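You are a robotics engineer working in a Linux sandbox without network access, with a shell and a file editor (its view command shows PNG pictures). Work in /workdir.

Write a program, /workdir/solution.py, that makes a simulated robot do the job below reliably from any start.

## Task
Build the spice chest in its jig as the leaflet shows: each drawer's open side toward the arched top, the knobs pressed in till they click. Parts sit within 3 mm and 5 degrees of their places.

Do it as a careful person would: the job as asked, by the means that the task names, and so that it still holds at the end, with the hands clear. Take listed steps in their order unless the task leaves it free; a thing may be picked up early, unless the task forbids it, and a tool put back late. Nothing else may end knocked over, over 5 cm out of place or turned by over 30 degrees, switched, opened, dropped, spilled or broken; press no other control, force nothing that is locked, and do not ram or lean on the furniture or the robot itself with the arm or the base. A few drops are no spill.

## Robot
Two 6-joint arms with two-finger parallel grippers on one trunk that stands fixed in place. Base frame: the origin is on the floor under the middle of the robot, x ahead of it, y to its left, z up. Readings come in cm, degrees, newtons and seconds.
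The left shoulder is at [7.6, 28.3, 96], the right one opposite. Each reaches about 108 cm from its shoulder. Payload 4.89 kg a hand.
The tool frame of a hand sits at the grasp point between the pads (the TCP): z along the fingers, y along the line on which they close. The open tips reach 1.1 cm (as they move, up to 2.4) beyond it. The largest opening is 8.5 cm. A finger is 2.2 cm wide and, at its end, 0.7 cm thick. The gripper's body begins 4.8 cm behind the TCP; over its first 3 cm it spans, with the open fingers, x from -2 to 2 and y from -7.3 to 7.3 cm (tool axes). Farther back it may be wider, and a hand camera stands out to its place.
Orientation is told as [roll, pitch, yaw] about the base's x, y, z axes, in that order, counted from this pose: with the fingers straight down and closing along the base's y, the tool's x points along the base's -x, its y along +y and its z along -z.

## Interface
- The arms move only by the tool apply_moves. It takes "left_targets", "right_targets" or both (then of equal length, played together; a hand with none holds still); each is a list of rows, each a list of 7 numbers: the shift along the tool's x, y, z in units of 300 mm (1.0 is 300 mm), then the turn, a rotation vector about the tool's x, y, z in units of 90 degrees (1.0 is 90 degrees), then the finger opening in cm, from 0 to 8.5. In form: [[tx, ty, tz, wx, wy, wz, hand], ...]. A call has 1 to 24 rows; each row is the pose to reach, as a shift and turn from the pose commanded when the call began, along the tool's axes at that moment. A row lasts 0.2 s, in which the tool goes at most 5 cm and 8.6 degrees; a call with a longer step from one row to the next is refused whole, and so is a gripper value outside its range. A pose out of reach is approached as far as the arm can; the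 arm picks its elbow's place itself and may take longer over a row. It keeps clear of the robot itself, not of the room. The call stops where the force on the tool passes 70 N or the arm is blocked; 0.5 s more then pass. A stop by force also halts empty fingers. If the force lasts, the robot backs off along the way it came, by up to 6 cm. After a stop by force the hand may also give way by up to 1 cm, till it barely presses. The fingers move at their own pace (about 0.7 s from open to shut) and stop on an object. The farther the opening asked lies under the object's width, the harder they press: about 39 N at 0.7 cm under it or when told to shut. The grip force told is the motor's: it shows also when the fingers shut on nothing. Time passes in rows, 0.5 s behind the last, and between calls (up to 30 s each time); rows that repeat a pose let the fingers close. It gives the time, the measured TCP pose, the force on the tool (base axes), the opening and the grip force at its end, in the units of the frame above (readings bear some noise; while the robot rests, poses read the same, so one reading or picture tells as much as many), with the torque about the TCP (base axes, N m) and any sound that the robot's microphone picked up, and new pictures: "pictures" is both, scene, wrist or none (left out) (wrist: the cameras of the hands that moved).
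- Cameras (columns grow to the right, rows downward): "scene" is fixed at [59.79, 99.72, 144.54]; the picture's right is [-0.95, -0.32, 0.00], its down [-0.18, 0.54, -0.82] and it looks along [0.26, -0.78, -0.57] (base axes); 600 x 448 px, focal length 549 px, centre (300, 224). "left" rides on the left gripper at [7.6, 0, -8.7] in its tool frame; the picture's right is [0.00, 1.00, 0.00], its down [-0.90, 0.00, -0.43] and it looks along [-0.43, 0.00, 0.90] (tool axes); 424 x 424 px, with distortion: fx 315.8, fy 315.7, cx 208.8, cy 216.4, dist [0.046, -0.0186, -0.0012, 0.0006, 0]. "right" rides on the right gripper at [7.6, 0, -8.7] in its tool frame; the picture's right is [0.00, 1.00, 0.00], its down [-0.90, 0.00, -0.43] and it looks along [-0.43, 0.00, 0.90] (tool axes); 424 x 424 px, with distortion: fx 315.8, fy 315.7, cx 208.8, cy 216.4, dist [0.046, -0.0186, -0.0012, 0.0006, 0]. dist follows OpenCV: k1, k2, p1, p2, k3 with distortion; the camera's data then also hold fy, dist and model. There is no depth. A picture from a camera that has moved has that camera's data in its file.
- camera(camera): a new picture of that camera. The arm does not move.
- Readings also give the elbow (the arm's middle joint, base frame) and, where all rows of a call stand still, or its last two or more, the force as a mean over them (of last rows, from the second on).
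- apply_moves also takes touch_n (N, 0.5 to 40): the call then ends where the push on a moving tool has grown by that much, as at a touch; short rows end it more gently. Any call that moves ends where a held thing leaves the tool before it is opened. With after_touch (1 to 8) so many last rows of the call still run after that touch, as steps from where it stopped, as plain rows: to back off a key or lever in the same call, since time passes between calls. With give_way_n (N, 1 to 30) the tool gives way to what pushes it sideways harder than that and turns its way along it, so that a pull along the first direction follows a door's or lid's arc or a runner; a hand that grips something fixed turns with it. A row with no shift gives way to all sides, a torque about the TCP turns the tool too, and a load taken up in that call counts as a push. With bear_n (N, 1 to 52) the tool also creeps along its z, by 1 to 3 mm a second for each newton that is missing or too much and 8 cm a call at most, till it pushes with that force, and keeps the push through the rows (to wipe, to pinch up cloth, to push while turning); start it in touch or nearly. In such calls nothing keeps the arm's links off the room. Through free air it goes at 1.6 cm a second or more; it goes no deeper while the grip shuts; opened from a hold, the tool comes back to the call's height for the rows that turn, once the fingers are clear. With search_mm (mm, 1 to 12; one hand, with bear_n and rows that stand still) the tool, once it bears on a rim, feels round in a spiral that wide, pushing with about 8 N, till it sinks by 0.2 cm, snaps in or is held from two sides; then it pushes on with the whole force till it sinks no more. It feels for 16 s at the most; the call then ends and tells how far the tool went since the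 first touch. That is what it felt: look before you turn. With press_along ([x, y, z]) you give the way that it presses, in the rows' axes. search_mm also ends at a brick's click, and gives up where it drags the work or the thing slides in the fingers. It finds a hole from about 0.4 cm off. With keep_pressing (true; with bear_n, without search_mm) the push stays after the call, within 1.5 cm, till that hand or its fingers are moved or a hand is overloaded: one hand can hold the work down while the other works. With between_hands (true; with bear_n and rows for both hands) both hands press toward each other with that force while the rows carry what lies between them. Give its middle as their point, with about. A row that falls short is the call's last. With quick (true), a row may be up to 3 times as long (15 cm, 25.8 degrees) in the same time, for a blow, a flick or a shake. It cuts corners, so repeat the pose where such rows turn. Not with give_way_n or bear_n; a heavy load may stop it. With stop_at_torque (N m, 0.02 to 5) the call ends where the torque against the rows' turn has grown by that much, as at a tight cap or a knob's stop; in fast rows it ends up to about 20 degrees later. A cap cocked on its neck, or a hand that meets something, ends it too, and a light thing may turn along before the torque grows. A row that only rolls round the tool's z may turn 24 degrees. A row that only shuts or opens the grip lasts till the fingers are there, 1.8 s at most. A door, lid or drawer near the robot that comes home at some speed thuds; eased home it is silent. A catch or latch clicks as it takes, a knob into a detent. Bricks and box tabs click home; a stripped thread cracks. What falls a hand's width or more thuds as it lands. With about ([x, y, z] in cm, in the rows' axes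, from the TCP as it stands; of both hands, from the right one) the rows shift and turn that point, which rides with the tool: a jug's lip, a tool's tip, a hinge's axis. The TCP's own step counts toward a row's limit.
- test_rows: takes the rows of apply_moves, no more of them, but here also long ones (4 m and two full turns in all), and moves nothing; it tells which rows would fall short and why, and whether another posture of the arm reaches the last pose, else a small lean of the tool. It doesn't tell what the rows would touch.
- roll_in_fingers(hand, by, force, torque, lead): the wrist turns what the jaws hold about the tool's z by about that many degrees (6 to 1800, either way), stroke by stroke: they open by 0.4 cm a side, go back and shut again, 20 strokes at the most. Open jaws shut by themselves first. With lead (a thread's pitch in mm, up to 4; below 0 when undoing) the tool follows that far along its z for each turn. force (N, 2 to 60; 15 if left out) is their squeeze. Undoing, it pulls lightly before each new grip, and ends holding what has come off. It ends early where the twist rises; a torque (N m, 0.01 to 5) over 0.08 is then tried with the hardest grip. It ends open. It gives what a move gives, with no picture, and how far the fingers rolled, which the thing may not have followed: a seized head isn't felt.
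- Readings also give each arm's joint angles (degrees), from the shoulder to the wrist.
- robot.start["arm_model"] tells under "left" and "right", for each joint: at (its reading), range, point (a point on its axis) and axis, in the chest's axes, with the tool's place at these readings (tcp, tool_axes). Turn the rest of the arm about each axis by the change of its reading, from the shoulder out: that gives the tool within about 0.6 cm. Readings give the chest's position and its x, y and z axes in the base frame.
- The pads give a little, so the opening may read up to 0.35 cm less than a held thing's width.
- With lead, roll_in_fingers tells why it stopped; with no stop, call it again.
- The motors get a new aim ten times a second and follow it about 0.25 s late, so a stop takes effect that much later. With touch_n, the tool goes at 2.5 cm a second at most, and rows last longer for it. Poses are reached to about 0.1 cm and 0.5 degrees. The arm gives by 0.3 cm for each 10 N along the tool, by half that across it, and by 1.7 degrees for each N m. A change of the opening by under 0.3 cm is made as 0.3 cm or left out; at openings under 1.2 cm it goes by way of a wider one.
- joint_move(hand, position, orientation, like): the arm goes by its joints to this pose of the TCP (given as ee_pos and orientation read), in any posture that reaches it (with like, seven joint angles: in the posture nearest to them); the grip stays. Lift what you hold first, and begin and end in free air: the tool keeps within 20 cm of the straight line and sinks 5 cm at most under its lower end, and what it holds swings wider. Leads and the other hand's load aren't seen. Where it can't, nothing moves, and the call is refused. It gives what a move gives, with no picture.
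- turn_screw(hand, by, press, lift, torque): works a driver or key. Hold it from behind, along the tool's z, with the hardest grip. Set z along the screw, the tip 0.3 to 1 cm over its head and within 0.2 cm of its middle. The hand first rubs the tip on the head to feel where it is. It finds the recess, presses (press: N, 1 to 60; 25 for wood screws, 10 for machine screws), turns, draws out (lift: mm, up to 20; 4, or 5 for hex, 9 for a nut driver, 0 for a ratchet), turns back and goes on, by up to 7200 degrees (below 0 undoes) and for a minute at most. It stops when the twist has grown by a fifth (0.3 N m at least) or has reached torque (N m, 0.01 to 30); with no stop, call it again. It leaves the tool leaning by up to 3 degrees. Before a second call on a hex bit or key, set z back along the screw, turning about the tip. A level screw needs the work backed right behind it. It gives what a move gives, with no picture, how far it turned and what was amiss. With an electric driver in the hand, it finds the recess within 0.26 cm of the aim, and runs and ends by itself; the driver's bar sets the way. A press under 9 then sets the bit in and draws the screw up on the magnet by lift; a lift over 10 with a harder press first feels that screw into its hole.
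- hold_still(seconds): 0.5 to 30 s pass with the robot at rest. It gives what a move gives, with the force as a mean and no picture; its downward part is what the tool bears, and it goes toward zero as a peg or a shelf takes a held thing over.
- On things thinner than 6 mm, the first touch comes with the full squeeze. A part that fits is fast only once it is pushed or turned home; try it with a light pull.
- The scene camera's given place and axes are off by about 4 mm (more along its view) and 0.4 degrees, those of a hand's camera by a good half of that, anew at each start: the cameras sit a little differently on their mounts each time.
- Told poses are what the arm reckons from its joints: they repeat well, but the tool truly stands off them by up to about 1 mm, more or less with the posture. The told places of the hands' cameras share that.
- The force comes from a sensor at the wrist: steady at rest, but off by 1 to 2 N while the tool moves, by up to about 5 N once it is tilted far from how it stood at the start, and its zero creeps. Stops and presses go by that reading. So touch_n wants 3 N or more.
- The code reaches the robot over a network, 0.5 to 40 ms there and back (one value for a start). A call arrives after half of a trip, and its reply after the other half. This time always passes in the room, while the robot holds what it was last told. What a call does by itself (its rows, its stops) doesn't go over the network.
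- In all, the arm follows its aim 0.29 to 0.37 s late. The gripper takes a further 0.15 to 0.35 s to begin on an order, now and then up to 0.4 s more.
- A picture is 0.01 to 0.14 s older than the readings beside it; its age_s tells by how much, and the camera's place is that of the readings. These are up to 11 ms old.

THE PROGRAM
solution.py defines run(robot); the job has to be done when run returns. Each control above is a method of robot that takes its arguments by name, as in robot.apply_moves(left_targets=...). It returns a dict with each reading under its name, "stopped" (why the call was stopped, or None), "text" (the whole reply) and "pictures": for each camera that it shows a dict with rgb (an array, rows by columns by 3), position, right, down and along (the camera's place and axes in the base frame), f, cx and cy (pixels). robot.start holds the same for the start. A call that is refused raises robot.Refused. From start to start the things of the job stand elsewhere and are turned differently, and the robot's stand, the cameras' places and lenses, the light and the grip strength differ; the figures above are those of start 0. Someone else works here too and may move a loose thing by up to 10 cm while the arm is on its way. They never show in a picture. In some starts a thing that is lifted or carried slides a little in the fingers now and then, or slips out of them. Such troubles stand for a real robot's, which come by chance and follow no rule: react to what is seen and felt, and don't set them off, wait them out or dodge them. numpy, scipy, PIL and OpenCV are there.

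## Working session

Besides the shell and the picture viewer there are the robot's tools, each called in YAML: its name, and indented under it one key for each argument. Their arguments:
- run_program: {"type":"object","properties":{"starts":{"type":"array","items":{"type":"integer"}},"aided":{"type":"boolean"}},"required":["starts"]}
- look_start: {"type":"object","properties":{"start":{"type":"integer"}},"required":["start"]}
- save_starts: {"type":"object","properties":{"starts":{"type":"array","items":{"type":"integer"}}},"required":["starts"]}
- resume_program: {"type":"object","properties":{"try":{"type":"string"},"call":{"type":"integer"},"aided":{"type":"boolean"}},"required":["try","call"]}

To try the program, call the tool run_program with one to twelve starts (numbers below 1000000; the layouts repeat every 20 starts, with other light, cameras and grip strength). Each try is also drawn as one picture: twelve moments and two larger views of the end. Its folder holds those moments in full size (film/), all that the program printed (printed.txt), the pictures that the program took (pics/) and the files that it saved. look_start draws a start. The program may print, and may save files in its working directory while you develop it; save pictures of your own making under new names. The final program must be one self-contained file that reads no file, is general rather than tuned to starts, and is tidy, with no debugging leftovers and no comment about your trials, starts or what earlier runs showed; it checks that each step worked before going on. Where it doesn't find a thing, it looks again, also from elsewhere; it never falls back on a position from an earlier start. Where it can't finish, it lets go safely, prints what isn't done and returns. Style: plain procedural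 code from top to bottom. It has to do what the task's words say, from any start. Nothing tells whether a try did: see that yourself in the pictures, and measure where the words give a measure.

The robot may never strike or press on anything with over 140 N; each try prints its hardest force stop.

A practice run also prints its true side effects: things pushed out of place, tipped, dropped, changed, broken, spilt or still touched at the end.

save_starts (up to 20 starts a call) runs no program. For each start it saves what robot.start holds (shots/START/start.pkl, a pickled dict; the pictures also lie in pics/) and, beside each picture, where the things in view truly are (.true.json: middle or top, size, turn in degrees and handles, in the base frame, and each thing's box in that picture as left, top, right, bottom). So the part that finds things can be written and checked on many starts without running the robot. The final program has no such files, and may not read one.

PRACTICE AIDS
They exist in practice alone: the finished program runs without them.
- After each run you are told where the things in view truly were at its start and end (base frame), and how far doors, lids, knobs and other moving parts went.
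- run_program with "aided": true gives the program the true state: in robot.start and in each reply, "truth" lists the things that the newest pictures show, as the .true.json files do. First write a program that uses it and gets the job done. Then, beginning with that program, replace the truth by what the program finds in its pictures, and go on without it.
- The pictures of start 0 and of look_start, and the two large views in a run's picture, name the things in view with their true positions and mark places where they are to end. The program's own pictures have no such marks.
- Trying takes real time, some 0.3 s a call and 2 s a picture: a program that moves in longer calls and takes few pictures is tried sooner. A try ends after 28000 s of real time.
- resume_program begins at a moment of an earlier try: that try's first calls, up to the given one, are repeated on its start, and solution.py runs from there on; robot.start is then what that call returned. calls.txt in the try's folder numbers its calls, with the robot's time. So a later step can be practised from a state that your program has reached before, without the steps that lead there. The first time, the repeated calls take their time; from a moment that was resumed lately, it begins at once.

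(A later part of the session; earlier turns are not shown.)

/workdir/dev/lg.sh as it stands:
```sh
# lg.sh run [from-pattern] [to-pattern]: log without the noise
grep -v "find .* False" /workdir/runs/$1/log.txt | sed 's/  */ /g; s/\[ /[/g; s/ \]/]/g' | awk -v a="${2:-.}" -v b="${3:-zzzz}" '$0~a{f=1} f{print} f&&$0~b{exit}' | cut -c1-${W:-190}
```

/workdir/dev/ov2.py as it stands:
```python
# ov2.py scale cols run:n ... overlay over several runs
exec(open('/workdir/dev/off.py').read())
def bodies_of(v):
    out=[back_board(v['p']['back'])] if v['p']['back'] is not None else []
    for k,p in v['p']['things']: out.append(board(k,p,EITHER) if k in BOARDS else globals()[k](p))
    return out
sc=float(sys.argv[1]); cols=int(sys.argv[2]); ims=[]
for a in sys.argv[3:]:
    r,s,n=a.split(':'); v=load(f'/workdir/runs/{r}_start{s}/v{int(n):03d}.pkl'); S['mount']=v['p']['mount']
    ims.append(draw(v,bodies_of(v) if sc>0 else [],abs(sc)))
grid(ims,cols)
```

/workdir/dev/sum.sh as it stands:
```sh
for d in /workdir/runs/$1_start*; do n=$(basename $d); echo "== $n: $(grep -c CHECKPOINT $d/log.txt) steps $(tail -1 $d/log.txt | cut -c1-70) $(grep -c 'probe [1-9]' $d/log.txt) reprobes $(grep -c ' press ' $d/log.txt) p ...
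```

View /tmp/a.png

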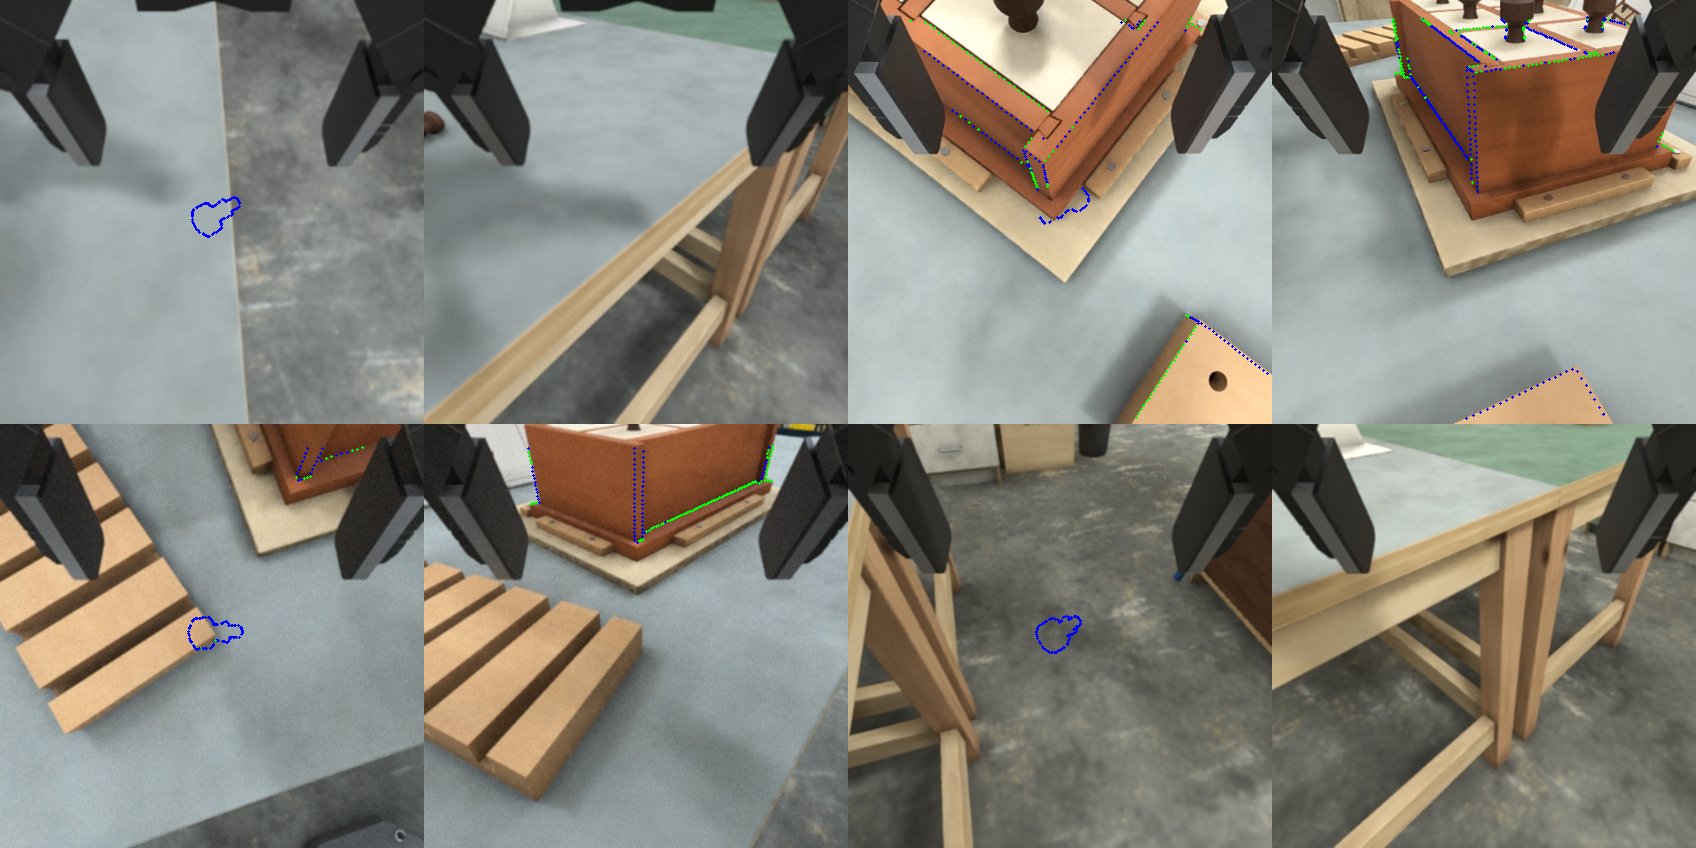

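run_program:
  starts: [220,221,222,223,224,225,226,227,228,229]

```text
start 220: the program ran to its end; ended at 1434 s after 628 calls; force stops 0; side effects: none; picture: runs/037_start220/film.png
truly, at the start (base frame, cm): divider middle [76.2, 45.2, 78.4], turned -69.0 degrees; side board middle [79.8, 46.6, 78.7], turned -69.0 degrees; divider middle [83.4, 48.0, 78.4], turned 111.0 degrees; side board middle [87.1, 49.4, 78.7], turned 111.0 degrees; end board middle [90.7, 50.8, 78.4], turned -69.0 degrees; notched shelf board middle [94.4, 52.3, 78.4], turned -69.0 degrees; end board middle [98.0, 53.7, 78.4], turned 111.0 degrees; spice drawer middle [69.7, 2.1, 77.6], turned -48.0 degrees; spice drawer middle [81.7, -9.2, 77.6], turned 122.0 degrees; spice drawer middle [94.8, -32.5, 77.6], turned 13.0 degrees; spice drawer middle [91.3, -8.3, 77.6], turned -106.0 degrees; spice drawer middle [92.3, -18.0, 77.6], turned -168.0 degrees; spice drawer middle [81.7, -24.4, 77.6], turned 4.0 degrees; turned knob middle [98.1, -7.4, 75.0], turned 179.0 degrees; turned knob middle [63.6, 18.9, 75.0], turned 148.0 degrees; turned knob middle [104.3, -7.6, 75.0], turned 173.0 degrees
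truly, at the end (base frame, cm): divider middle [85.1, 19.8, 79.9], turned 0.0 degrees; side board middle [85.1, 4.3, 79.5], turned 0.0 degrees; divider middle [85.1, 12.1, 79.9], turned -180.0 degrees; side board middle [85.1, 27.6, 79.5], turned -180.0 degrees; end board middle [79.2, 16.0, 79.9], turned -90.0 degrees; notched shelf board middle [85.1, 16.0, 79.9], turned -90.0 degrees; end board middle [90.9, 16.0, 79.9], turned 90.0 degrees; spice drawer middle [88.0, 23.7, 79.9], turned -90.0 degrees; spice drawer middle [82.3, 23.7, 79.9], turned -90.0 degrees; spice drawer middle [82.3, 8.3, 79.9], turned -90.0 degrees; spice drawer middle [88.0, 16.0, 79.9], turned -90.0 degrees; spice drawer middle [82.3, 15.9, 79.9], turned -90.0 degrees; spice drawer middle [88.0, 8.3, 79.9], turned -90.0 degrees; turned knob middle [88.0, 23.7, 84.2], turned 174.0 degrees; turned knob middle [82.3, 8.3, 84.2], turned 167.0 degrees; turned knob middle [88.0, 8.3, 84.2], turned -160.0 degrees
The spice chest is built.

start 221: the program ran to its end; ended at 1257 s after 567 calls; force stops 0; side effects: none; picture: runs/037_start221/film.png
truly, at the start (base frame, cm): divider middle [76.4, 34.7, 78.4], turned -74.0 degrees; side board middle [80.2, 35.8, 78.7], turned -74.0 degrees; divider middle [83.9, 36.9, 78.4], turned 106.0 degrees; side board middle [87.7, 38.0, 78.7], turned 106.0 degrees; end board middle [91.4, 39.1, 78.4], turned -74.0 degrees; notched shelf board middle [95.2, 40.2, 78.4], turned -74.0 degrees; end board middle [98.9, 41.3, 78.4], turned 106.0 degrees; spice drawer middle [79.6, -12.5, 77.6], turned -178.0 degrees; spice drawer middle [92.0, -14.9, 77.6], turned -163.0 degrees; spice drawer middle [107.3, -43.5, 77.6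], turned -180.0 degrees; spice drawer middle [101.4, -26.1, 77.6], turned 177.0 degrees; spice drawer middle [70.5, -40.1, 77.6], turned -158.0 degrees; spice drawer middle [81.2, -47.3, 77.6], turned -173.0 degrees; turned knob middle [90.2, -26.8, 75.0], turned -62.0 degrees; turned knob middle [92.2, -22.9, 75.0], turned -2.0 degrees; turned knob middle [87.7, -37.2, 75.0], turned -95.0 degrees
truly, at the end (base frame, cm): divider middle [85.0, 9.8, 79.9], turned 0.0 degrees; side board middle [85.0, -5.7, 79.5], turned 0.0 degrees; divider middle [85.0, 2.0, 79.9], turned 180.0 degrees; side board middle [85.1, 17.6, 79.5], turned 180.0 degrees; end board middle [79.2, 5.9, 79.9], turned -90.0 degrees; notched shelf board middle [85.0, 5.9, 79.9], turned -90.0 degrees; end board middle [90.8, 5.9, 79.9], turned 90.0 degrees; spice drawer middle [87.9, 13.6, 79.9], turned -90.0 degrees; spice drawer middle [82.2, -1.8, 79.9], turned -90.0 degrees; spice drawer middle [87.9, 6.0, 79.9], turned -90.0 degrees; spice drawer middle [82.3, 13.6, 79.9], turned -90.0 degrees; spice drawer middle [87.9, -1.8, 79.9], turned -90.0 degrees; spice drawer middle [82.2, 5.9, 79.9], turned -90.0 degrees; turned knob middle [87.9, 13.6, 84.2], turned -148.0 degrees; turned knob middle [87.9, 6.0, 84.2], turned -104.0 degrees; turned knob middle [87.9, -1.8, 84.2], turned -165.0 degrees
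The spice chest is built.

start 222: the program ran to its end; ended at 1373 s after 655 calls; force stops 0; side effects: none; picture: runs/037_start222/film.png
truly, at the start (base frame, cm): divider middle [71.1, 31.5, 78.4], turned -63.0 degrees; side board middle [74.6, 33.3, 78.7], turned -63.0 degrees; divider middle [78.0, 35.1, 78.4], turned 117.0 degrees; side board middle [81.5, 36.8, 78.7], turned 117.0 degrees; end board middle [85.0, 38.6, 78.4], turned -63.0 degrees; notched shelf board middle [88.4, 40.4, 78.4], turned -63.0 degrees; end board middle [91.9, 42.2, 78.4], turned 117.0 degrees; spice drawer middle [79.8, -48.6, 77.6], turned 35.0 degrees; spice drawer middle [110.0, -33.1, 77.6], turned -138.0 degrees; spice drawer middle [84.1, -38.0, 77.6], turned -57.0 degrees; spice drawer middle [67.4, -6.2, 77.6], turned 46.0 degrees; spice drawer middle [84.4, -24.6, 77.6], turned -93.0 degrees; spice drawer middle [94.5, -51.1, 77.6], turned -95.0 degrees; turned knob middle [98.8, -29.0, 75.0], turned 29.0 degrees; turned knob middle [87.8, -48.6, 75.0], turned -177.0 degrees; turned knob middle [70.4, -18.2, 75.0], turned 109.0 degrees
truly, at the end (base frame, cm): divider middle [85.0, -3.0, 79.9], turned 0.0 degrees; side board middle [85.0, -10.7, 79.5], turned 0.0 degrees; divider middle [85.1, 4.7, 79.9], turned -180.0 degrees; side board middle [85.1, 12.6, 79.5], turned 180.0 degrees; end board middle [79.2, 0.9, 79.9], turned -90.0 degrees; notched shelf board middle [85.1, 0.9, 79.9], turned -90.0 degrees; end board middle [90.8, 0.9, 79.9], turned 90.0 degrees; spice drawer middle [82.3, -6.8, 79.9], turned -90.0 degrees; spice drawer middle [87.9, 8.6, 79.9], turned -90.0 degrees; spice drawer middle [82.2, 0.9, 79.9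], turned -90.0 degrees; spice drawer middle [87.9, -6.8, 79.9], turned -90.0 degrees; spice drawer middle [82.2, 8.5, 79.9], turned -90.0 degrees; spice drawer middle [87.9, 0.9, 79.9], turned -90.0 degrees; turned knob middle [82.3, -6.8, 84.2], turned -75.0 degrees; turned knob middle [87.9, 8.6, 84.2], turned 165.0 degrees; turned knob middle [87.9, -6.8, 84.2], turned -166.0 degrees
The spice chest is built.

start 223: the program ran to its end; ended at 1241 s after 528 calls; force stops 0; side effects: none; picture: runs/037_start223/film.png
truly, at the start (base frame, cm): divider middle [71.1, 26.7, 78.4], turned -74.0 degrees; side board middle [74.8, 27.8, 78.7], turned -74.0 degrees; divider middle [78.6, 28.9, 78.4], turned 106.0 degrees; side board middle [82.3, 30.0, 78.7], turned 106.0 degrees; end board middle [86.1, 31.1, 78.4], turned -74.0 degrees; notched shelf board middle [89.8, 32.1, 78.4], turned -74.0 degrees; end board middle [93.6, 33.2, 78.4], turned 106.0 degrees; spice drawer middle [68.0, -42.8, 77.6], turned 46.0 degrees; spice drawer middle [89.4, -20.0, 77.6], turned 82.0 degrees; spice drawer middle [69.6, -8.8, 77.6], turned 19.0 degrees; spice drawer middle [89.7, -48.3, 77.6], turned 86.0 degrees; spice drawer middle [108.7, -26.0, 77.6], turned -122.0 degrees; spice drawer middle [81.9, -47.3, 77.6], turned 85.0 degrees; turned knob middle [92.8, -38.0, 75.0], turned 140.0 degrees; turned knob middle [62.3, -23.7, 75.6], turned 34.0 degrees; turned knob middle [89.5, -32.5, 75.0], turned 149.0 degrees
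truly, at the end (base frame, cm): divider middle [85.0, -3.0, 79.9], turned 0.0 degrees; side board middle [85.0, -10.7, 79.5], turned 0.0 degrees; divider middle [85.0, 4.7, 79.9], turned 180.0 degrees; side board middle [85.0, 12.6, 79.5], turned -180.0 degrees; end board middle [79.2, 0.9, 79.9], turned -90.0 degrees; notched shelf board middle [85.0, 0.9, 79.9], turned -90.0 degrees; end board middle [90.8, 0.9, 79.9], turned 90.0 degrees; spice drawer middle [87.8, -6.8, 79.9], turned -90.0 degrees; spice drawer middle [82.1, -6.8, 79.9], turned -90.0 degrees; spice drawer middle [87.9, 0.8, 79.9], turned -90.0 degrees; spice drawer middle [82.1, 8.5, 79.9], turned -90.0 degrees; spice drawer middle [123.8, -21.8, 76.4], turned 16.0 degrees; spice drawer middle [82.2, 0.9, 79.9], turned -90.0 degrees; turned knob middle [92.8, -38.0, 75.0], turned 140.0 degrees; turned knob middle [62.3, -23.7, 75.6], turned 34.0 degrees; turned knob middle [89.5, -32.5, 75.0], turned 149.0 degrees
The spice chest is not finished: the drawer cannot be taken as it lies.
Not in place: 1 of 6 (drawer).
Not in place: 6 of 6 (knob).

start 224: the program ran to its end; ended at 1353 s after 614 calls; force stops 0; side effects: none; picture: runs/037_start224/film.png
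truly, at the start (base frame, cm): divider middle [73.8, 38.9, 78.4], turned -95.0 degrees; side board middle [77.6, 38.5, 78.7], turned -95.0 degrees; divider middle [81.5, 38.2, 78.4], turned 85.0 degrees; side board middle [85.4, 37.8, 78.7], turned 85.0 degrees; end board middle [89.3, 37.5, 78.4], turned -95.0 degrees; notched shelf board middle [93.2, 37.1, 78.4], turned -95.0 degrees; end board middle [97.1, 36.8, 78.4], turned 85.0 degrees; spice drawer middle [85.6, -19.2, 77.6], turned 122.0 degrees; spice drawer middle [107.5, -33.1, 77.6], turned -119.0 degrees; spice drawer middle [89.3, -29.2, 77.6], turned -140.0 degrees; spice drawer middle [98.9, -22.0, 77.6], turned 177.0 degrees; spice drawer middle [74.6, -38.3, 77.6], turned -142.0 degrees; spice drawer middle [94.9, -42.3, 77.6], turned 55.0 degrees; turned knob middle [96.9, -14.6, 75.0], turned 156.0 degrees; turned knob middle [85.8, -12.2, 74.8], turned 26.0 degrees; turned knob middle [79.8, -15.1, 74.8], turned -26.0 degrees
truly, at the end (base frame, cm): divider middle [85.1, 2.1, 79.9], turned 180.0 degrees; side board middle [85.1, 17.6, 79.5], turned 180.0 degrees; divider middle [85.1, 9.7, 79.9], turned 0.0 degrees; side board middle [85.0, -5.7, 79.5], turned 0.0 degrees; end board middle [79.2, 5.9, 79.9], turned -90.0 degrees; notched shelf board middle [85.1, 5.9, 79.9], turned -90.0 degrees; end board middle [90.9, 5.9, 79.9], turned 90.0 degrees; spice drawer middle [82.3, 5.9, 79.9], turned -90.0 degrees; spice drawer middle [87.9, 13.7, 79.9], turned -90.0 degrees; spice drawer middle [87.9, 5.9, 79.9], turned -90.0 degrees; spice drawer middle [82.2, 13.6, 79.9], turned -90.0 degrees; spice drawer middle [87.9, -1.8, 79.9], turned -90.0 degrees; spice drawer middle [82.3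, -1.8, 79.9], turned -90.0 degrees; turned knob middle [87.9, 5.9, 84.2], turned -166.0 degrees; turned knob middle [87.9, 13.7, 84.2], turned 41.0 degrees; turned knob middle [82.3, -1.8, 84.2], turned -87.0 degrees
The spice chest is built.

start 225: the program ran to its end; ended at 1614 s after 695 calls; force stops 0; side effects: none; picture: runs/037_start225/film.png
truly, at the start (base frame, cm): divider middle [70.5, 38.7, 78.4], turned -72.0 degrees; side board middle [74.2, 39.9, 78.7], turned -72.0 degrees; divider middle [77.9, 41.1, 78.4], turned 108.0 degrees; side board middle [81.6, 42.3, 78.7], turned 108.0 degrees; end board middle [85.3, 43.6, 78.4], turned -72.0 degrees; notched shelf board middle [89.0, 44.8, 78.4], turned -72.0 degrees; end board middle [92.7, 46.0, 78.4], turned 108.0 degrees; spice drawer middle [91.8, -17.3, 77.6], turned -112.0 degrees; spice drawer middle [86.4, -27.2, 77.6], turned 112.0 degrees; spice drawer middle [87.2, -37.0, 77.6], turned -63.0 degrees; spice drawer middle [100.8, -9.1, 77.6], turned 89.0 degrees; spice drawer middle [97.6, -30.2, 77.6], turned -92.0 degrees; spice drawer middle [101.3, -42.9, 77.6], turned -170.0 degrees; turned knob middle [76.7, -42.4, 75.0], turned -27.0 degrees; turned knob middle [70.7, -15.1, 75.0], turned -139.0 degrees; turned knob middle [62.1, -9.0, 75.6], turned -11.0 degrees
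truly, at the end (base frame, cm): divider middle [85.0, 2.1, 79.9], turned 0.0 degrees; side board middle [85.0, -5.7, 79.5], turned 0.0 degrees; divider middle [85.0, 9.7, 79.9], turned -180.0 degrees; side board middle [85.0, 17.6, 79.5], turned -180.0 degrees; end board middle [79.2, 5.9, 79.9], turned -90.0 degrees; notched shelf board middle [85.0, 5.9, 79.9], turned -90.0 degrees; end board middle [90.8, 5.9, 79.9], turned 90.0 degrees; spice drawer middle [87.9, -1.8, 79.9], turned -90.0 degrees; spice drawer middle [82.1, -1.7, 79.9], turned -90.0 degrees; spice drawer middle [82.2, 5.9, 79.9], turned -90.0 degrees; spice drawer middle [87.8, 13.5, 79.9], turned -90.0 degrees; spice drawer middle [87.9, 5.9, 79.9], turned -90.0 degrees; spice drawer middle [82.1, 13.5, 79.9], turned -90.0 degrees; turned knob middle [87.9, -1.8, 84.2], turned -75.0 degrees; turned knob middle [87.8, 13.5, 84.2], turned 175.0 degrees; turned knob middle [82.2, 5.9, 84.2], turned 23.0 degrees
The spice chest is built.

start 226: the program ran to its end; ended at 1402 s after 621 calls; force stops 0; side effects: none; picture: runs/037_start226/film.png
truly, at the start (base frame, cm): divider middle [70.7, 43.1, 78.4], turned -94.0 degrees; side board middle [74.6, 42.8, 78.7], turned -94.0 degrees; divider middle [78.4, 42.5, 78.4], turned 86.0 degrees; side board middle [82.3, 42.2, 78.7], turned 86.0 degrees; end board middle [86.2, 41.9, 78.4], turned -94.0 degrees; notched shelf board middle [90.1, 41.6, 78.4], turned -94.0 degrees; end board middle [94.0, 41.3, 78.4], turned 86.0 degrees; spice drawer middle [70.3, -5.3, 77.6], turned -22.0 degrees; spice drawer middle [80.6, -46.1, 77.6], turned 64.0 degrees; spice drawer middle [84.9, -19.0, 77.6], turned -179.0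 degrees; spice drawer middle [97.4, -22.3, 77.6], turned -86.0 degrees; spice drawer middle [71.5, -41.1, 77.6], turned 94.0 degrees; spice drawer middle [103.0, -34.6, 77.6], turned 50.0 degrees; turned knob middle [73.9, -32.4, 75.0], turned -14.0 degrees; turned knob middle [87.4, -11.7, 74.8], turned -98.0 degrees; turned knob middle [66.5, -31.7, 75.0], turned 85.0 degrees
truly, at the end (base frame, cm): divider middle [85.0, 9.8, 79.9], turned -180.0 degrees; side board middle [85.0, 17.6, 79.5], turned 180.0 degrees; divider middle [85.0, 2.1, 79.9], turned 0.0 degrees; side board middle [85.0, -5.7, 79.5], turned 0.0 degrees; end board middle [79.2, 6.0, 79.9], turned -90.0 degrees; notched shelf board middle [85.0, 6.0, 79.9], turned -90.0 degrees; end board middle [90.8, 6.0, 79.9], turned 90.0 degrees; spice drawer middle [82.2, 13.7, 79.9], turned -90.0 degrees; spice drawer middle [82.2, 5.9, 79.9], turned -90.0 degrees; spice drawer middle [87.9, -1.7, 79.9], turned -90.0 degrees; spice drawer middle [87.9, 6.0, 79.9], turned -90.0 degrees; spice drawer middle [82.1, -1.7, 79.9], turned -90.0 degrees; spice drawer middle [87.9, 13.6, 79.9], turned -90.0 degrees; turned knob middle [87.9, 13.6, 84.2], turned 71.0 degrees; turned knob middle [87.9, -1.7, 84.2], turned 8.0 degrees; turned knob middle [82.2, 13.7, 84.2], turned -151.0 degrees
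The spice chest is built.

start 227: the program ran to its end; ended at 671 s after 179 calls; force stops 0; side effects: none; picture: runs/037_start227/film.png
truly, at the start (base frame, cm): divider middle [75.9, 37.5, 78.4], turned -95.0 degrees; side board middle [79.8, 37.2, 78.7], turned -95.0 degrees; divider middle [83.7, 36.8, 78.4], turned 85.0 degrees; side board middle [87.6, 36.5, 78.7], turned 85.0 degrees; end board middle [91.5, 36.2, 78.4], turned -95.0 degrees; notched shelf board middle [95.4, 35.9, 78.4], turned -95.0 degrees; end board middle [99.3, 35.6, 78.4], turned 85.0 degrees; spice drawer middle [79.4, -12.9, 77.6], turned 178.0 degrees; spice drawer middle [78.1, -44.9, 77.6], turned 31.0 degrees; spice drawer middle [88.4, -25.3, 77.6], turned 52.0 degrees; spice drawer middle [96.8, -14.0, 77.6], turned -59.0 degrees; spice drawer middle [88.1, -34.8, 77.6], turned 154.0 degrees; spice drawer middle [106.8, -32.3, 77.6], turned -19.0 degrees; turned knob middle [66.3, -36.8, 75.0], turned 57.0 degrees; turned knob middle [68.2, -28.6, 75.0], turned 71.0 degrees; turned knob middle [62.4, -30.7, 75.0], turned 61.0 degrees
truly, at the end (base frame, cm): divider middle [76.1, 37.5, 78.4], turned -95.0 degrees; side board middle [85.0, 17.6, 79.5], turned 180.0 degrees; divider middle [83.9, 36.8, 78.4], turned 85.0 degrees; side board middle [85.0, -5.7, 79.5], turned 0.0 degrees; end board middle [91.7, 36.2, 78.4], turned -95.0 degrees; notched shelf board middle [95.6, 35.9, 78.4], turned -95.0 degrees; end board middle [103.5, 35.0, 76.0], turned 85.0 degrees; spice drawer middle [79.4, -12.9, 77.6], turned 178.0 degrees; spice drawer middle [78.1, -44.9, 77.6], turned 31.0 degrees; spice drawer middle [88.4, -25.3, 77.6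], turned 52.0 degrees; spice drawer middle [96.8, -14.0, 77.6], turned -59.0 degrees; spice drawer middle [88.1, -34.8, 77.6], turned 154.0 degrees; spice drawer middle [106.8, -32.3, 77.6], turned -19.0 degrees; turned knob middle [66.3, -36.8, 75.0], turned 57.0 degrees; turned knob middle [68.2, -28.6, 75.0], turned 71.0 degrees; turned knob middle [62.4, -30.7, 75.0], turned 61.0 degrees
The spice chest is not finished: the end cannot be taken as it lies.
Not in place: 2 of 2 (end).
Not in place: 1 of 1 (shelf).
Not in place: 2 of 2 (divider).
Not in place: 6 of 6 (drawer).
Not in place: 6 of 6 (knob).

start 228: the program ran to its end; ended at 1259 s after 570 calls; force stops 0; side effects: none; picture: runs/037_start228/film.png
truly, at the start (base frame, cm): divider middle [66.2, 37.4, 78.4], turned -67.0 degrees; side board middle [69.8, 38.9, 78.7], turned -67.0 degrees; divider middle [73.4, 40.4, 78.4], turned 113.0 degrees; side board middle [77.0, 41.9, 78.7], turned 113.0 degrees; end board middle [80.6, 43.4, 78.4], turned -67.0 degrees; notched shelf board middle [84.2, 44.9, 78.4], turned -67.0 degrees; end board middle [87.8, 46.4, 78.4], turned 113.0 degrees; spice drawer middle [79.5, -9.1, 77.6], turned 112.0 degrees; spice drawer middle [75.1, -41.4, 77.6], turned -41.0 degrees; spice drawer middle [96.6, -38.6, 77.6], turned 22.0 degrees; spice drawer middle [92.1, -17.4, 77.6], turned -160.0 degrees; spice drawer middle [104.7, -18.6, 77.6], turned 13.0 degrees; spice drawer middle [101.7, -28.8, 77.6], turned -130.0 degrees; turned knob middle [62.2, 8.5, 75.0], turned -116.0 degrees; turned knob middle [72.0, -18.5, 74.8], turned 69.0 degrees; turned knob middle [84.8, -39.3, 75.0], turned 126.0 degrees
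truly, at the end (base frame, cm): divider middle [85.0, 7.0, 79.9], turned 0.0 degrees; side board middle [85.0, -0.7, 79.5], turned 0.0 degrees; divider middle [85.0, 14.8, 79.9], turned 180.0 degrees; side board middle [85.0, 22.6, 79.5], turned 180.0 degrees; end board middle [79.2, 10.9, 79.9], turned -90.0 degrees; notched shelf board middle [85.0, 10.9, 79.9], turned -90.0 degrees; end board middle [90.8, 10.9, 79.9], turned 90.0 degrees; spice drawer middle [82.2, 18.6, 79.9], turned -90.0 degrees; spice drawer middle [87.9, 3.2, 79.9], turned -90.0 degrees; spice drawer middle [82.2, 3.2, 79.9], turned -90.0 degrees; spice drawer middle [82.1, 10.8, 79.9], turned -90.0 degrees; spice drawer middle [87.9, 18.6, 79.9], turned -91.0 degrees; spice drawer middle [87.9, 10.9, 79.9], turned -90.0 degrees; turned knob middle [87.9, 10.9, 84.2], turned 166.0 degrees; turned knob middle [82.2, 3.2, 84.2], turned -64.0 degrees; turned knob middle [82.2, 18.6, 84.2], turned -153.0 degrees
The spice chest is built.

start 229: the program ran to its end; ended at 1379 s after 632 calls; force stops 0; side effects: none; picture: runs/037_start229/film.png
truly, at the start (base frame, cm): divider middle [65.9, 43.9, 78.4], turned -102.0 degrees; side board middle [69.7, 43.1, 78.7], turned -102.0 degrees; divider middle [73.5, 42.2, 78.4], turned 78.0 degrees; side board middle [77.3, 41.4, 78.7], turned 78.0 degrees; end board middle [81.1, 40.5, 78.4], turned -102.0 degrees; notched shelf board middle [84.9, 39.7, 78.4], turned -102.0 degrees; end board middle [88.7, 38.8, 78.4], turned 78.0 degrees; spice drawer middle [65.1, -5.2, 77.6], turned 179.0 degrees; spice drawer middle [105.6, -42.0, 77.6], turned 165.0 degrees; spice drawer middle [92.2, -25.9, 77.6], turned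 -175.0 degrees; spice drawer middle [103.0, -26.6, 77.6], turned -73.0 degrees; spice drawer middle [76.9, -39.3, 77.6], turned -28.0 degrees; spice drawer middle [89.0, -43.6, 77.6], turned -147.0 degrees; turned knob middle [75.4, -26.2, 75.0], turned -27.0 degrees; turned knob middle [100.8, -17.4, 75.0], turned 142.0 degrees; turned knob middle [70.9, 6.4, 74.8], turned -29.0 degrees
truly, at the end (base frame, cm): divider middle [85.1, 9.8, 79.9], turned 180.0 degrees; side board middle [85.0, 17.6, 79.5], turned 180.0 degrees; divider middle [85.1, 2.1, 79.9], turned 0.0 degrees; side board middle [85.1, -5.6, 79.5], turned 0.0 degrees; end board middle [79.2, 6.0, 79.9], turned -90.0 degrees; notched shelf board middle [85.1, 6.0, 79.9], turned -90.0 degrees; end board middle [90.9, 6.0, 79.9], turned 90.0 degrees; spice drawer middle [88.0, 13.6, 79.9], turned -90.0 degrees; spice drawer middle [82.3, 13.7, 79.9], turned -90.0 degrees; spice drawer middle [82.3, 5.9, 79.9], turned -90.0 degrees; spice drawer middle [88.0, 5.9, 79.9], turned -90.0 degrees; spice drawer middle [82.2, -1.7, 79.9], turned -90.0 degrees; spice drawer middle [88.0, -1.7, 79.9], turned -90.0 degrees; turned knob middle [88.0, 5.9, 84.2], turned 61.0 degrees; turned knob middle [88.0, -1.7, 84.2], turned -161.0 degrees; turned knob middle [82.3, 5.9, 84.2], turned 60.0 degrees
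The spice chest is built.
```

```bash
cd /workdir/dev; sh sum.sh 037 5 | grep -v "seek knob True 3";  grep -h " carry knob" ../runs/037*/log.txt | sed 's/\[ */[/g; s/  */ /g; s/ \]/]/g' | awk '{x=substr($7,2)+0; if(x<70) print}' | head -20
```

```text
== 037_start220: 20 steps 1434s p209 DONE 1 reprobes 6 presses 2 rough 1 via
== 037_start221: 20 steps 1257s p195 DONE 0 reprobes 6 presses 0 rough 1 via
== 037_start222: 20 steps 1373s p224 DONE 11 reprobes 6 presses 0 rough 2 via
844s p155 probe 3 None [-1.42 0.66 6.8] 0.14 [0.05 0.04 0.41] [0.19 0.31 0.03]
852s p157 probe 4 None [-0.94 0.6 7.42] 0.11 [-0.08 0.02 0.47] [-0.06 0.26 0.]
859s p159 probe 5 None [-0.84 -0.89 8.28] 0.22 [-0.04 0.07 0.45] [-0.05 0.24 0.01]
861s p159 TROUBLE the knob does not go in
899s p169 probe 3 None [-0.17 -0.61 -0.46] 0.16 [0.08 -0.02 -0.01] [-0.06 -0.12 0.15]
== 037_start223: 13 steps 1241s p211 GAVE UP the drawer cannot be taken as it lies 3 reprobes 0 presses 1 rough 0 via
754s p134 EVENT None 
754s p134 TROUBLE a part slipped out of the fingers 
772s p137 TROUBLE the drawer cannot be taken as it lies
790s p140 seek drawer True 3
815s p144 TROUBLE the drawer cannot be taken as it lies
== 037_start224: 20 steps 1353s p207 DONE 1 reprobes 6 presses 1 rough 2 via
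== 037_start225: 20 steps 1614s p224 DONE 1 reprobes 6 presses 2 rough 2 via
156s p25 EVENT thud 
156s p25 TROUBLE a part slipped out of the fingers 
177s p28 seek side True 3
270s p33 seek side True 3
467s p61 EVENT None 
== 037_start226: 20 steps 1402s p208 DONE 1 reprobes 6 presses 2 rough 1 via
== 037_start227: 3 steps 671s p74 GAVE UP the end cannot be taken as it lies 0 reprobes 0 presses 0 rough 0 via
192s p32 EVENT None 
192s p32 TROUBLE a part slipped out of the fingers 
214s p35 seek end True 3
214s p35 TROUBLE the end cannot be taken as it lies
251s p38 seek end True 3
== 037_start228: 20 steps 1259s p194 DONE 0 reprobes 6 presses 0 rough 1 via
== 037_start229: 20 steps 1378s p215 DONE 1 reprobes 6 presses 3 rough 1 via
839s p139 carry knob True 2 [61.39 -1.91 82.54] [73.68 13.24 82.54] 62.24 90.58 18
908s p148 carry knob True 1 [62.84 14.47 81.32] [62.84 14.47 90.12] 62.84 90.12 23
990s p159 carry knob True 1 [65.14 17.96 81.06] [65.14 17.96 89.95] 65.14 89.95 20
1107s p171 carry knob True 2 [67. 20.13 81.07] [67. 20.13 92.94] 67.00 92.94 27
1118s p178 carry knob True 2 [67.02 -11.33 81.1] [67.02 -11.33 92.96] 67.02 92.96 26
807s p145 carry knob True 2 [64.34 -14.01 81.2] [69.75 -9.99 81.2] 65.24 90.35 28
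1024s p183 carry knob True 2 [67.39 4.98 80.93] [69.74 5.74 80.93] 67.78 90.14 30
1205s p204 carry knob True 2 [67.34 -17.27 81.32] [67.34 -17.27 93.14] 67.34 93.14 23
1307s p216 carry knob True 2 [66.75 -7.42 81.23] [66.75 -7.42 92.73] 66.75 92.73 27
857s p151 carry knob True 2 [66.12 -33.88 81.24] [66.12 -33.88 92.72] 66.12 92.72 34
1045s p172 carry knob True 2 [69.01 -11.64 81.23] [69.01 -11.64 93.31] 69.01 93.31 30
1156s p184 carry knob True 2 [67.08 -36.14 81.32] [67.08 -36.14 93.13] 67.08 93.13 26
1050s p156 carry knob True 2 [62.16 -8.8 82.52] [73.18 -0.57 82.52] 63.10 90.52 17
1233s p180 carry knob True 1 [69.31 -9.3 80.93] [69.31 -9.3 90.14] 69.31 90.14 26
1548s p216 carry knob True 2 [67.4 -11.72 81.34] [67.4 -11.72 92.91] 67.40 92.91 23
858s p143 carry knob True 1 [66.43 -33.28 81.21] [66.43 -33.28 92.73] 66.43 92.73 28
1198s p185 carry knob True 2 [68.97 -11.32 81.21] [68.97 -11.32 93.12] 68.97 93.12 30
1332s p200 carry knob True 2 [68.84 -12.05 81.3] [68.84 -12.05 93.14] 68.84 93.14 27
905s p150 carry knob True 1 [69.51 2.08 81.3] [69.51 2.08 92.5] 69.51 92.50 24
981s p159 carry knob True 2 [66.4 -5.44 81.41] [66.4 -5.44 92.96] 66.40 92.96 21
```

```bash
cd /workdir/dev; W=170 sh lg.sh 037_start223 "^73[0-9]s" "^8[2-9][0-9]s" | grep -v "pairing" | head -24; W=170 sh lg.sh 037_start227 "^17[0-9]s" "^2[6-9][0-9]s" | head -24;  python3 ov2.py 1.2 3 037:223:134 037:223:137 037:223:140 037:227:33 037:227:34 037:227:35
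```

```text
732s p130 down False [0.03 -0.03 3.09] [-0.07 0.32 0.4] [-0.03 -0.05 0.01]
735s p132 PLACED drawer [-2.85 -7.7] 1.00 145.00 [0.04 -0.08 -0.01] [-0.27 0.09 -0.13]
735s p132 CHECKPOINT 12
742s p133 find drawer True 1.00 221.00 1 [108.76 -25.98 81.2] -122.22 1.00
742s p133 plan rough drawer right [108.76 -25.98 81.2] 2.74 7.56
748s p134 before pick drawer right 0.97 184.00 [-0.04 -0.01 0.02] [0.15 -0.02 0.09]
754s p134 EVENT None stopped in row 3 (right hand): the held thing left the tool; the commanded pose is now the measured one [108.17 -26.24 80.24] 4.79
754s p134 TROUBLE a part slipped out of the fingers stopped in row 3 (right hand): the held thing left the tool; the commanded pose is now the measured one
762s p135 find drawer True 0.99 191.00 1 [125.07 -25.27 76.37] 16.39 -0.00
772s p137 find drawer True 0.77 346.00 2 [124.82 -25.25 76.44] 16.03 -0.00
772s p137 pushes ()
772s p137 TROUBLE the drawer cannot be taken as it lies None
790s p140 PLACED drawer [2.85 7.7] 0.00 0.00 [0.02 -0.12 -0.] [-0. -0. -0.06]
790s p140 find drawer True 0.92 524.00 3 [124.84 -25.27 76.44] 16.25 0.00
790s p140 seek drawer True 3
795s p141 find drawer True 0.83 299.00 1 [124.86 -25.21 76.37] 16.09 0.00
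802s p142 find drawer True 0.85 341.00 2 [124.84 -25.24 76.43] 16.21 0.00
807s p143 find drawer True 0.89 477.00 3 [124.85 -25.25 76.43] 16.15 0.00
815s p144 find drawer True 0.84 776.00 4 [124.88 -25.24 76.42] 16.10 -0.00
815s p144 pushes ()
815s p144 TROUBLE the drawer cannot be taken as it lies None
833s p147 PLACED drawer [2.85 7.7] 0.00 0.00 [0.02 -0.12 -0.] [-0. -0. -0.06]
171s p29 probe 0 None [0.08 -0.1 0.08] 0.02 [0.01 0.01 0.01] [-0. 0.16 0.02]
173s p29 down False [0. 0.03 -0.01] [0.07 -0.05 0.15] [0.06 0.02 -0.01]
177s p31 PLACED side [0. -11.65] 0.87 366.00 [0.03 0.03 -0.04] [0.06 0.15 0.07]
177s p31 CHECKPOINT 2
177s p31 grasp end tilt 20 offset 0 depth 0.30 flip 0 lean 5
183s p32 before pick end left 0.86 178.00 [0.05 0.05 0.01] [0.01 -0.2 -0.]
189s p32 gripped 0.99 [-2.6 -0.34 1.43] [0.11 -0.03 0.12] [-0.04 -0.05 -0.02]
192s p32 EVENT None stopped in row 8 (left hand): the held thing left the tool; the commanded pose is now the measured one [98.19 35.71 87.74] 0.00
192s p32 TROUBLE a part slipped out of the fingers stopped in row 8 (left hand): the held thing left the tool; the commanded pose is now the measured one
194s p32 LOST end 0.00 [98.17 35.7 87.73] [98.14 35.7 88.03]
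214s p35 PLACED end [5.8 0.] 0.39 18.00 [0. 0.15 0.6] [0. -0. 0.14]
214s p35 fallen end 0.84 662.00 [103.39 34.97 76.19] [0.9 -0.08 -0.42] 85.22
214s p35 seek end True 3
214s p35 pushes ()
214s p35 TROUBLE the end cannot be taken as it lies None
251s p38 PLACED end [5.8 0.] 0.30 10.00 [0.04 -0.16 0.15] [0.01 0. 0.08]
251s p38 fallen end 0.78 1050.00 [103.45 35.01 76.16] [0.9 -0.08 -0.42] 85.23
251s p38 seek end True 3
251s p38 pushes ()
251s p38 TROUBLE the end cannot be taken as it lies None
283s p41 PLACED end [5.8 0.] 0.38 8.00 [-0.01 0.03 0.54] [0.08 0.08 0.24]
```

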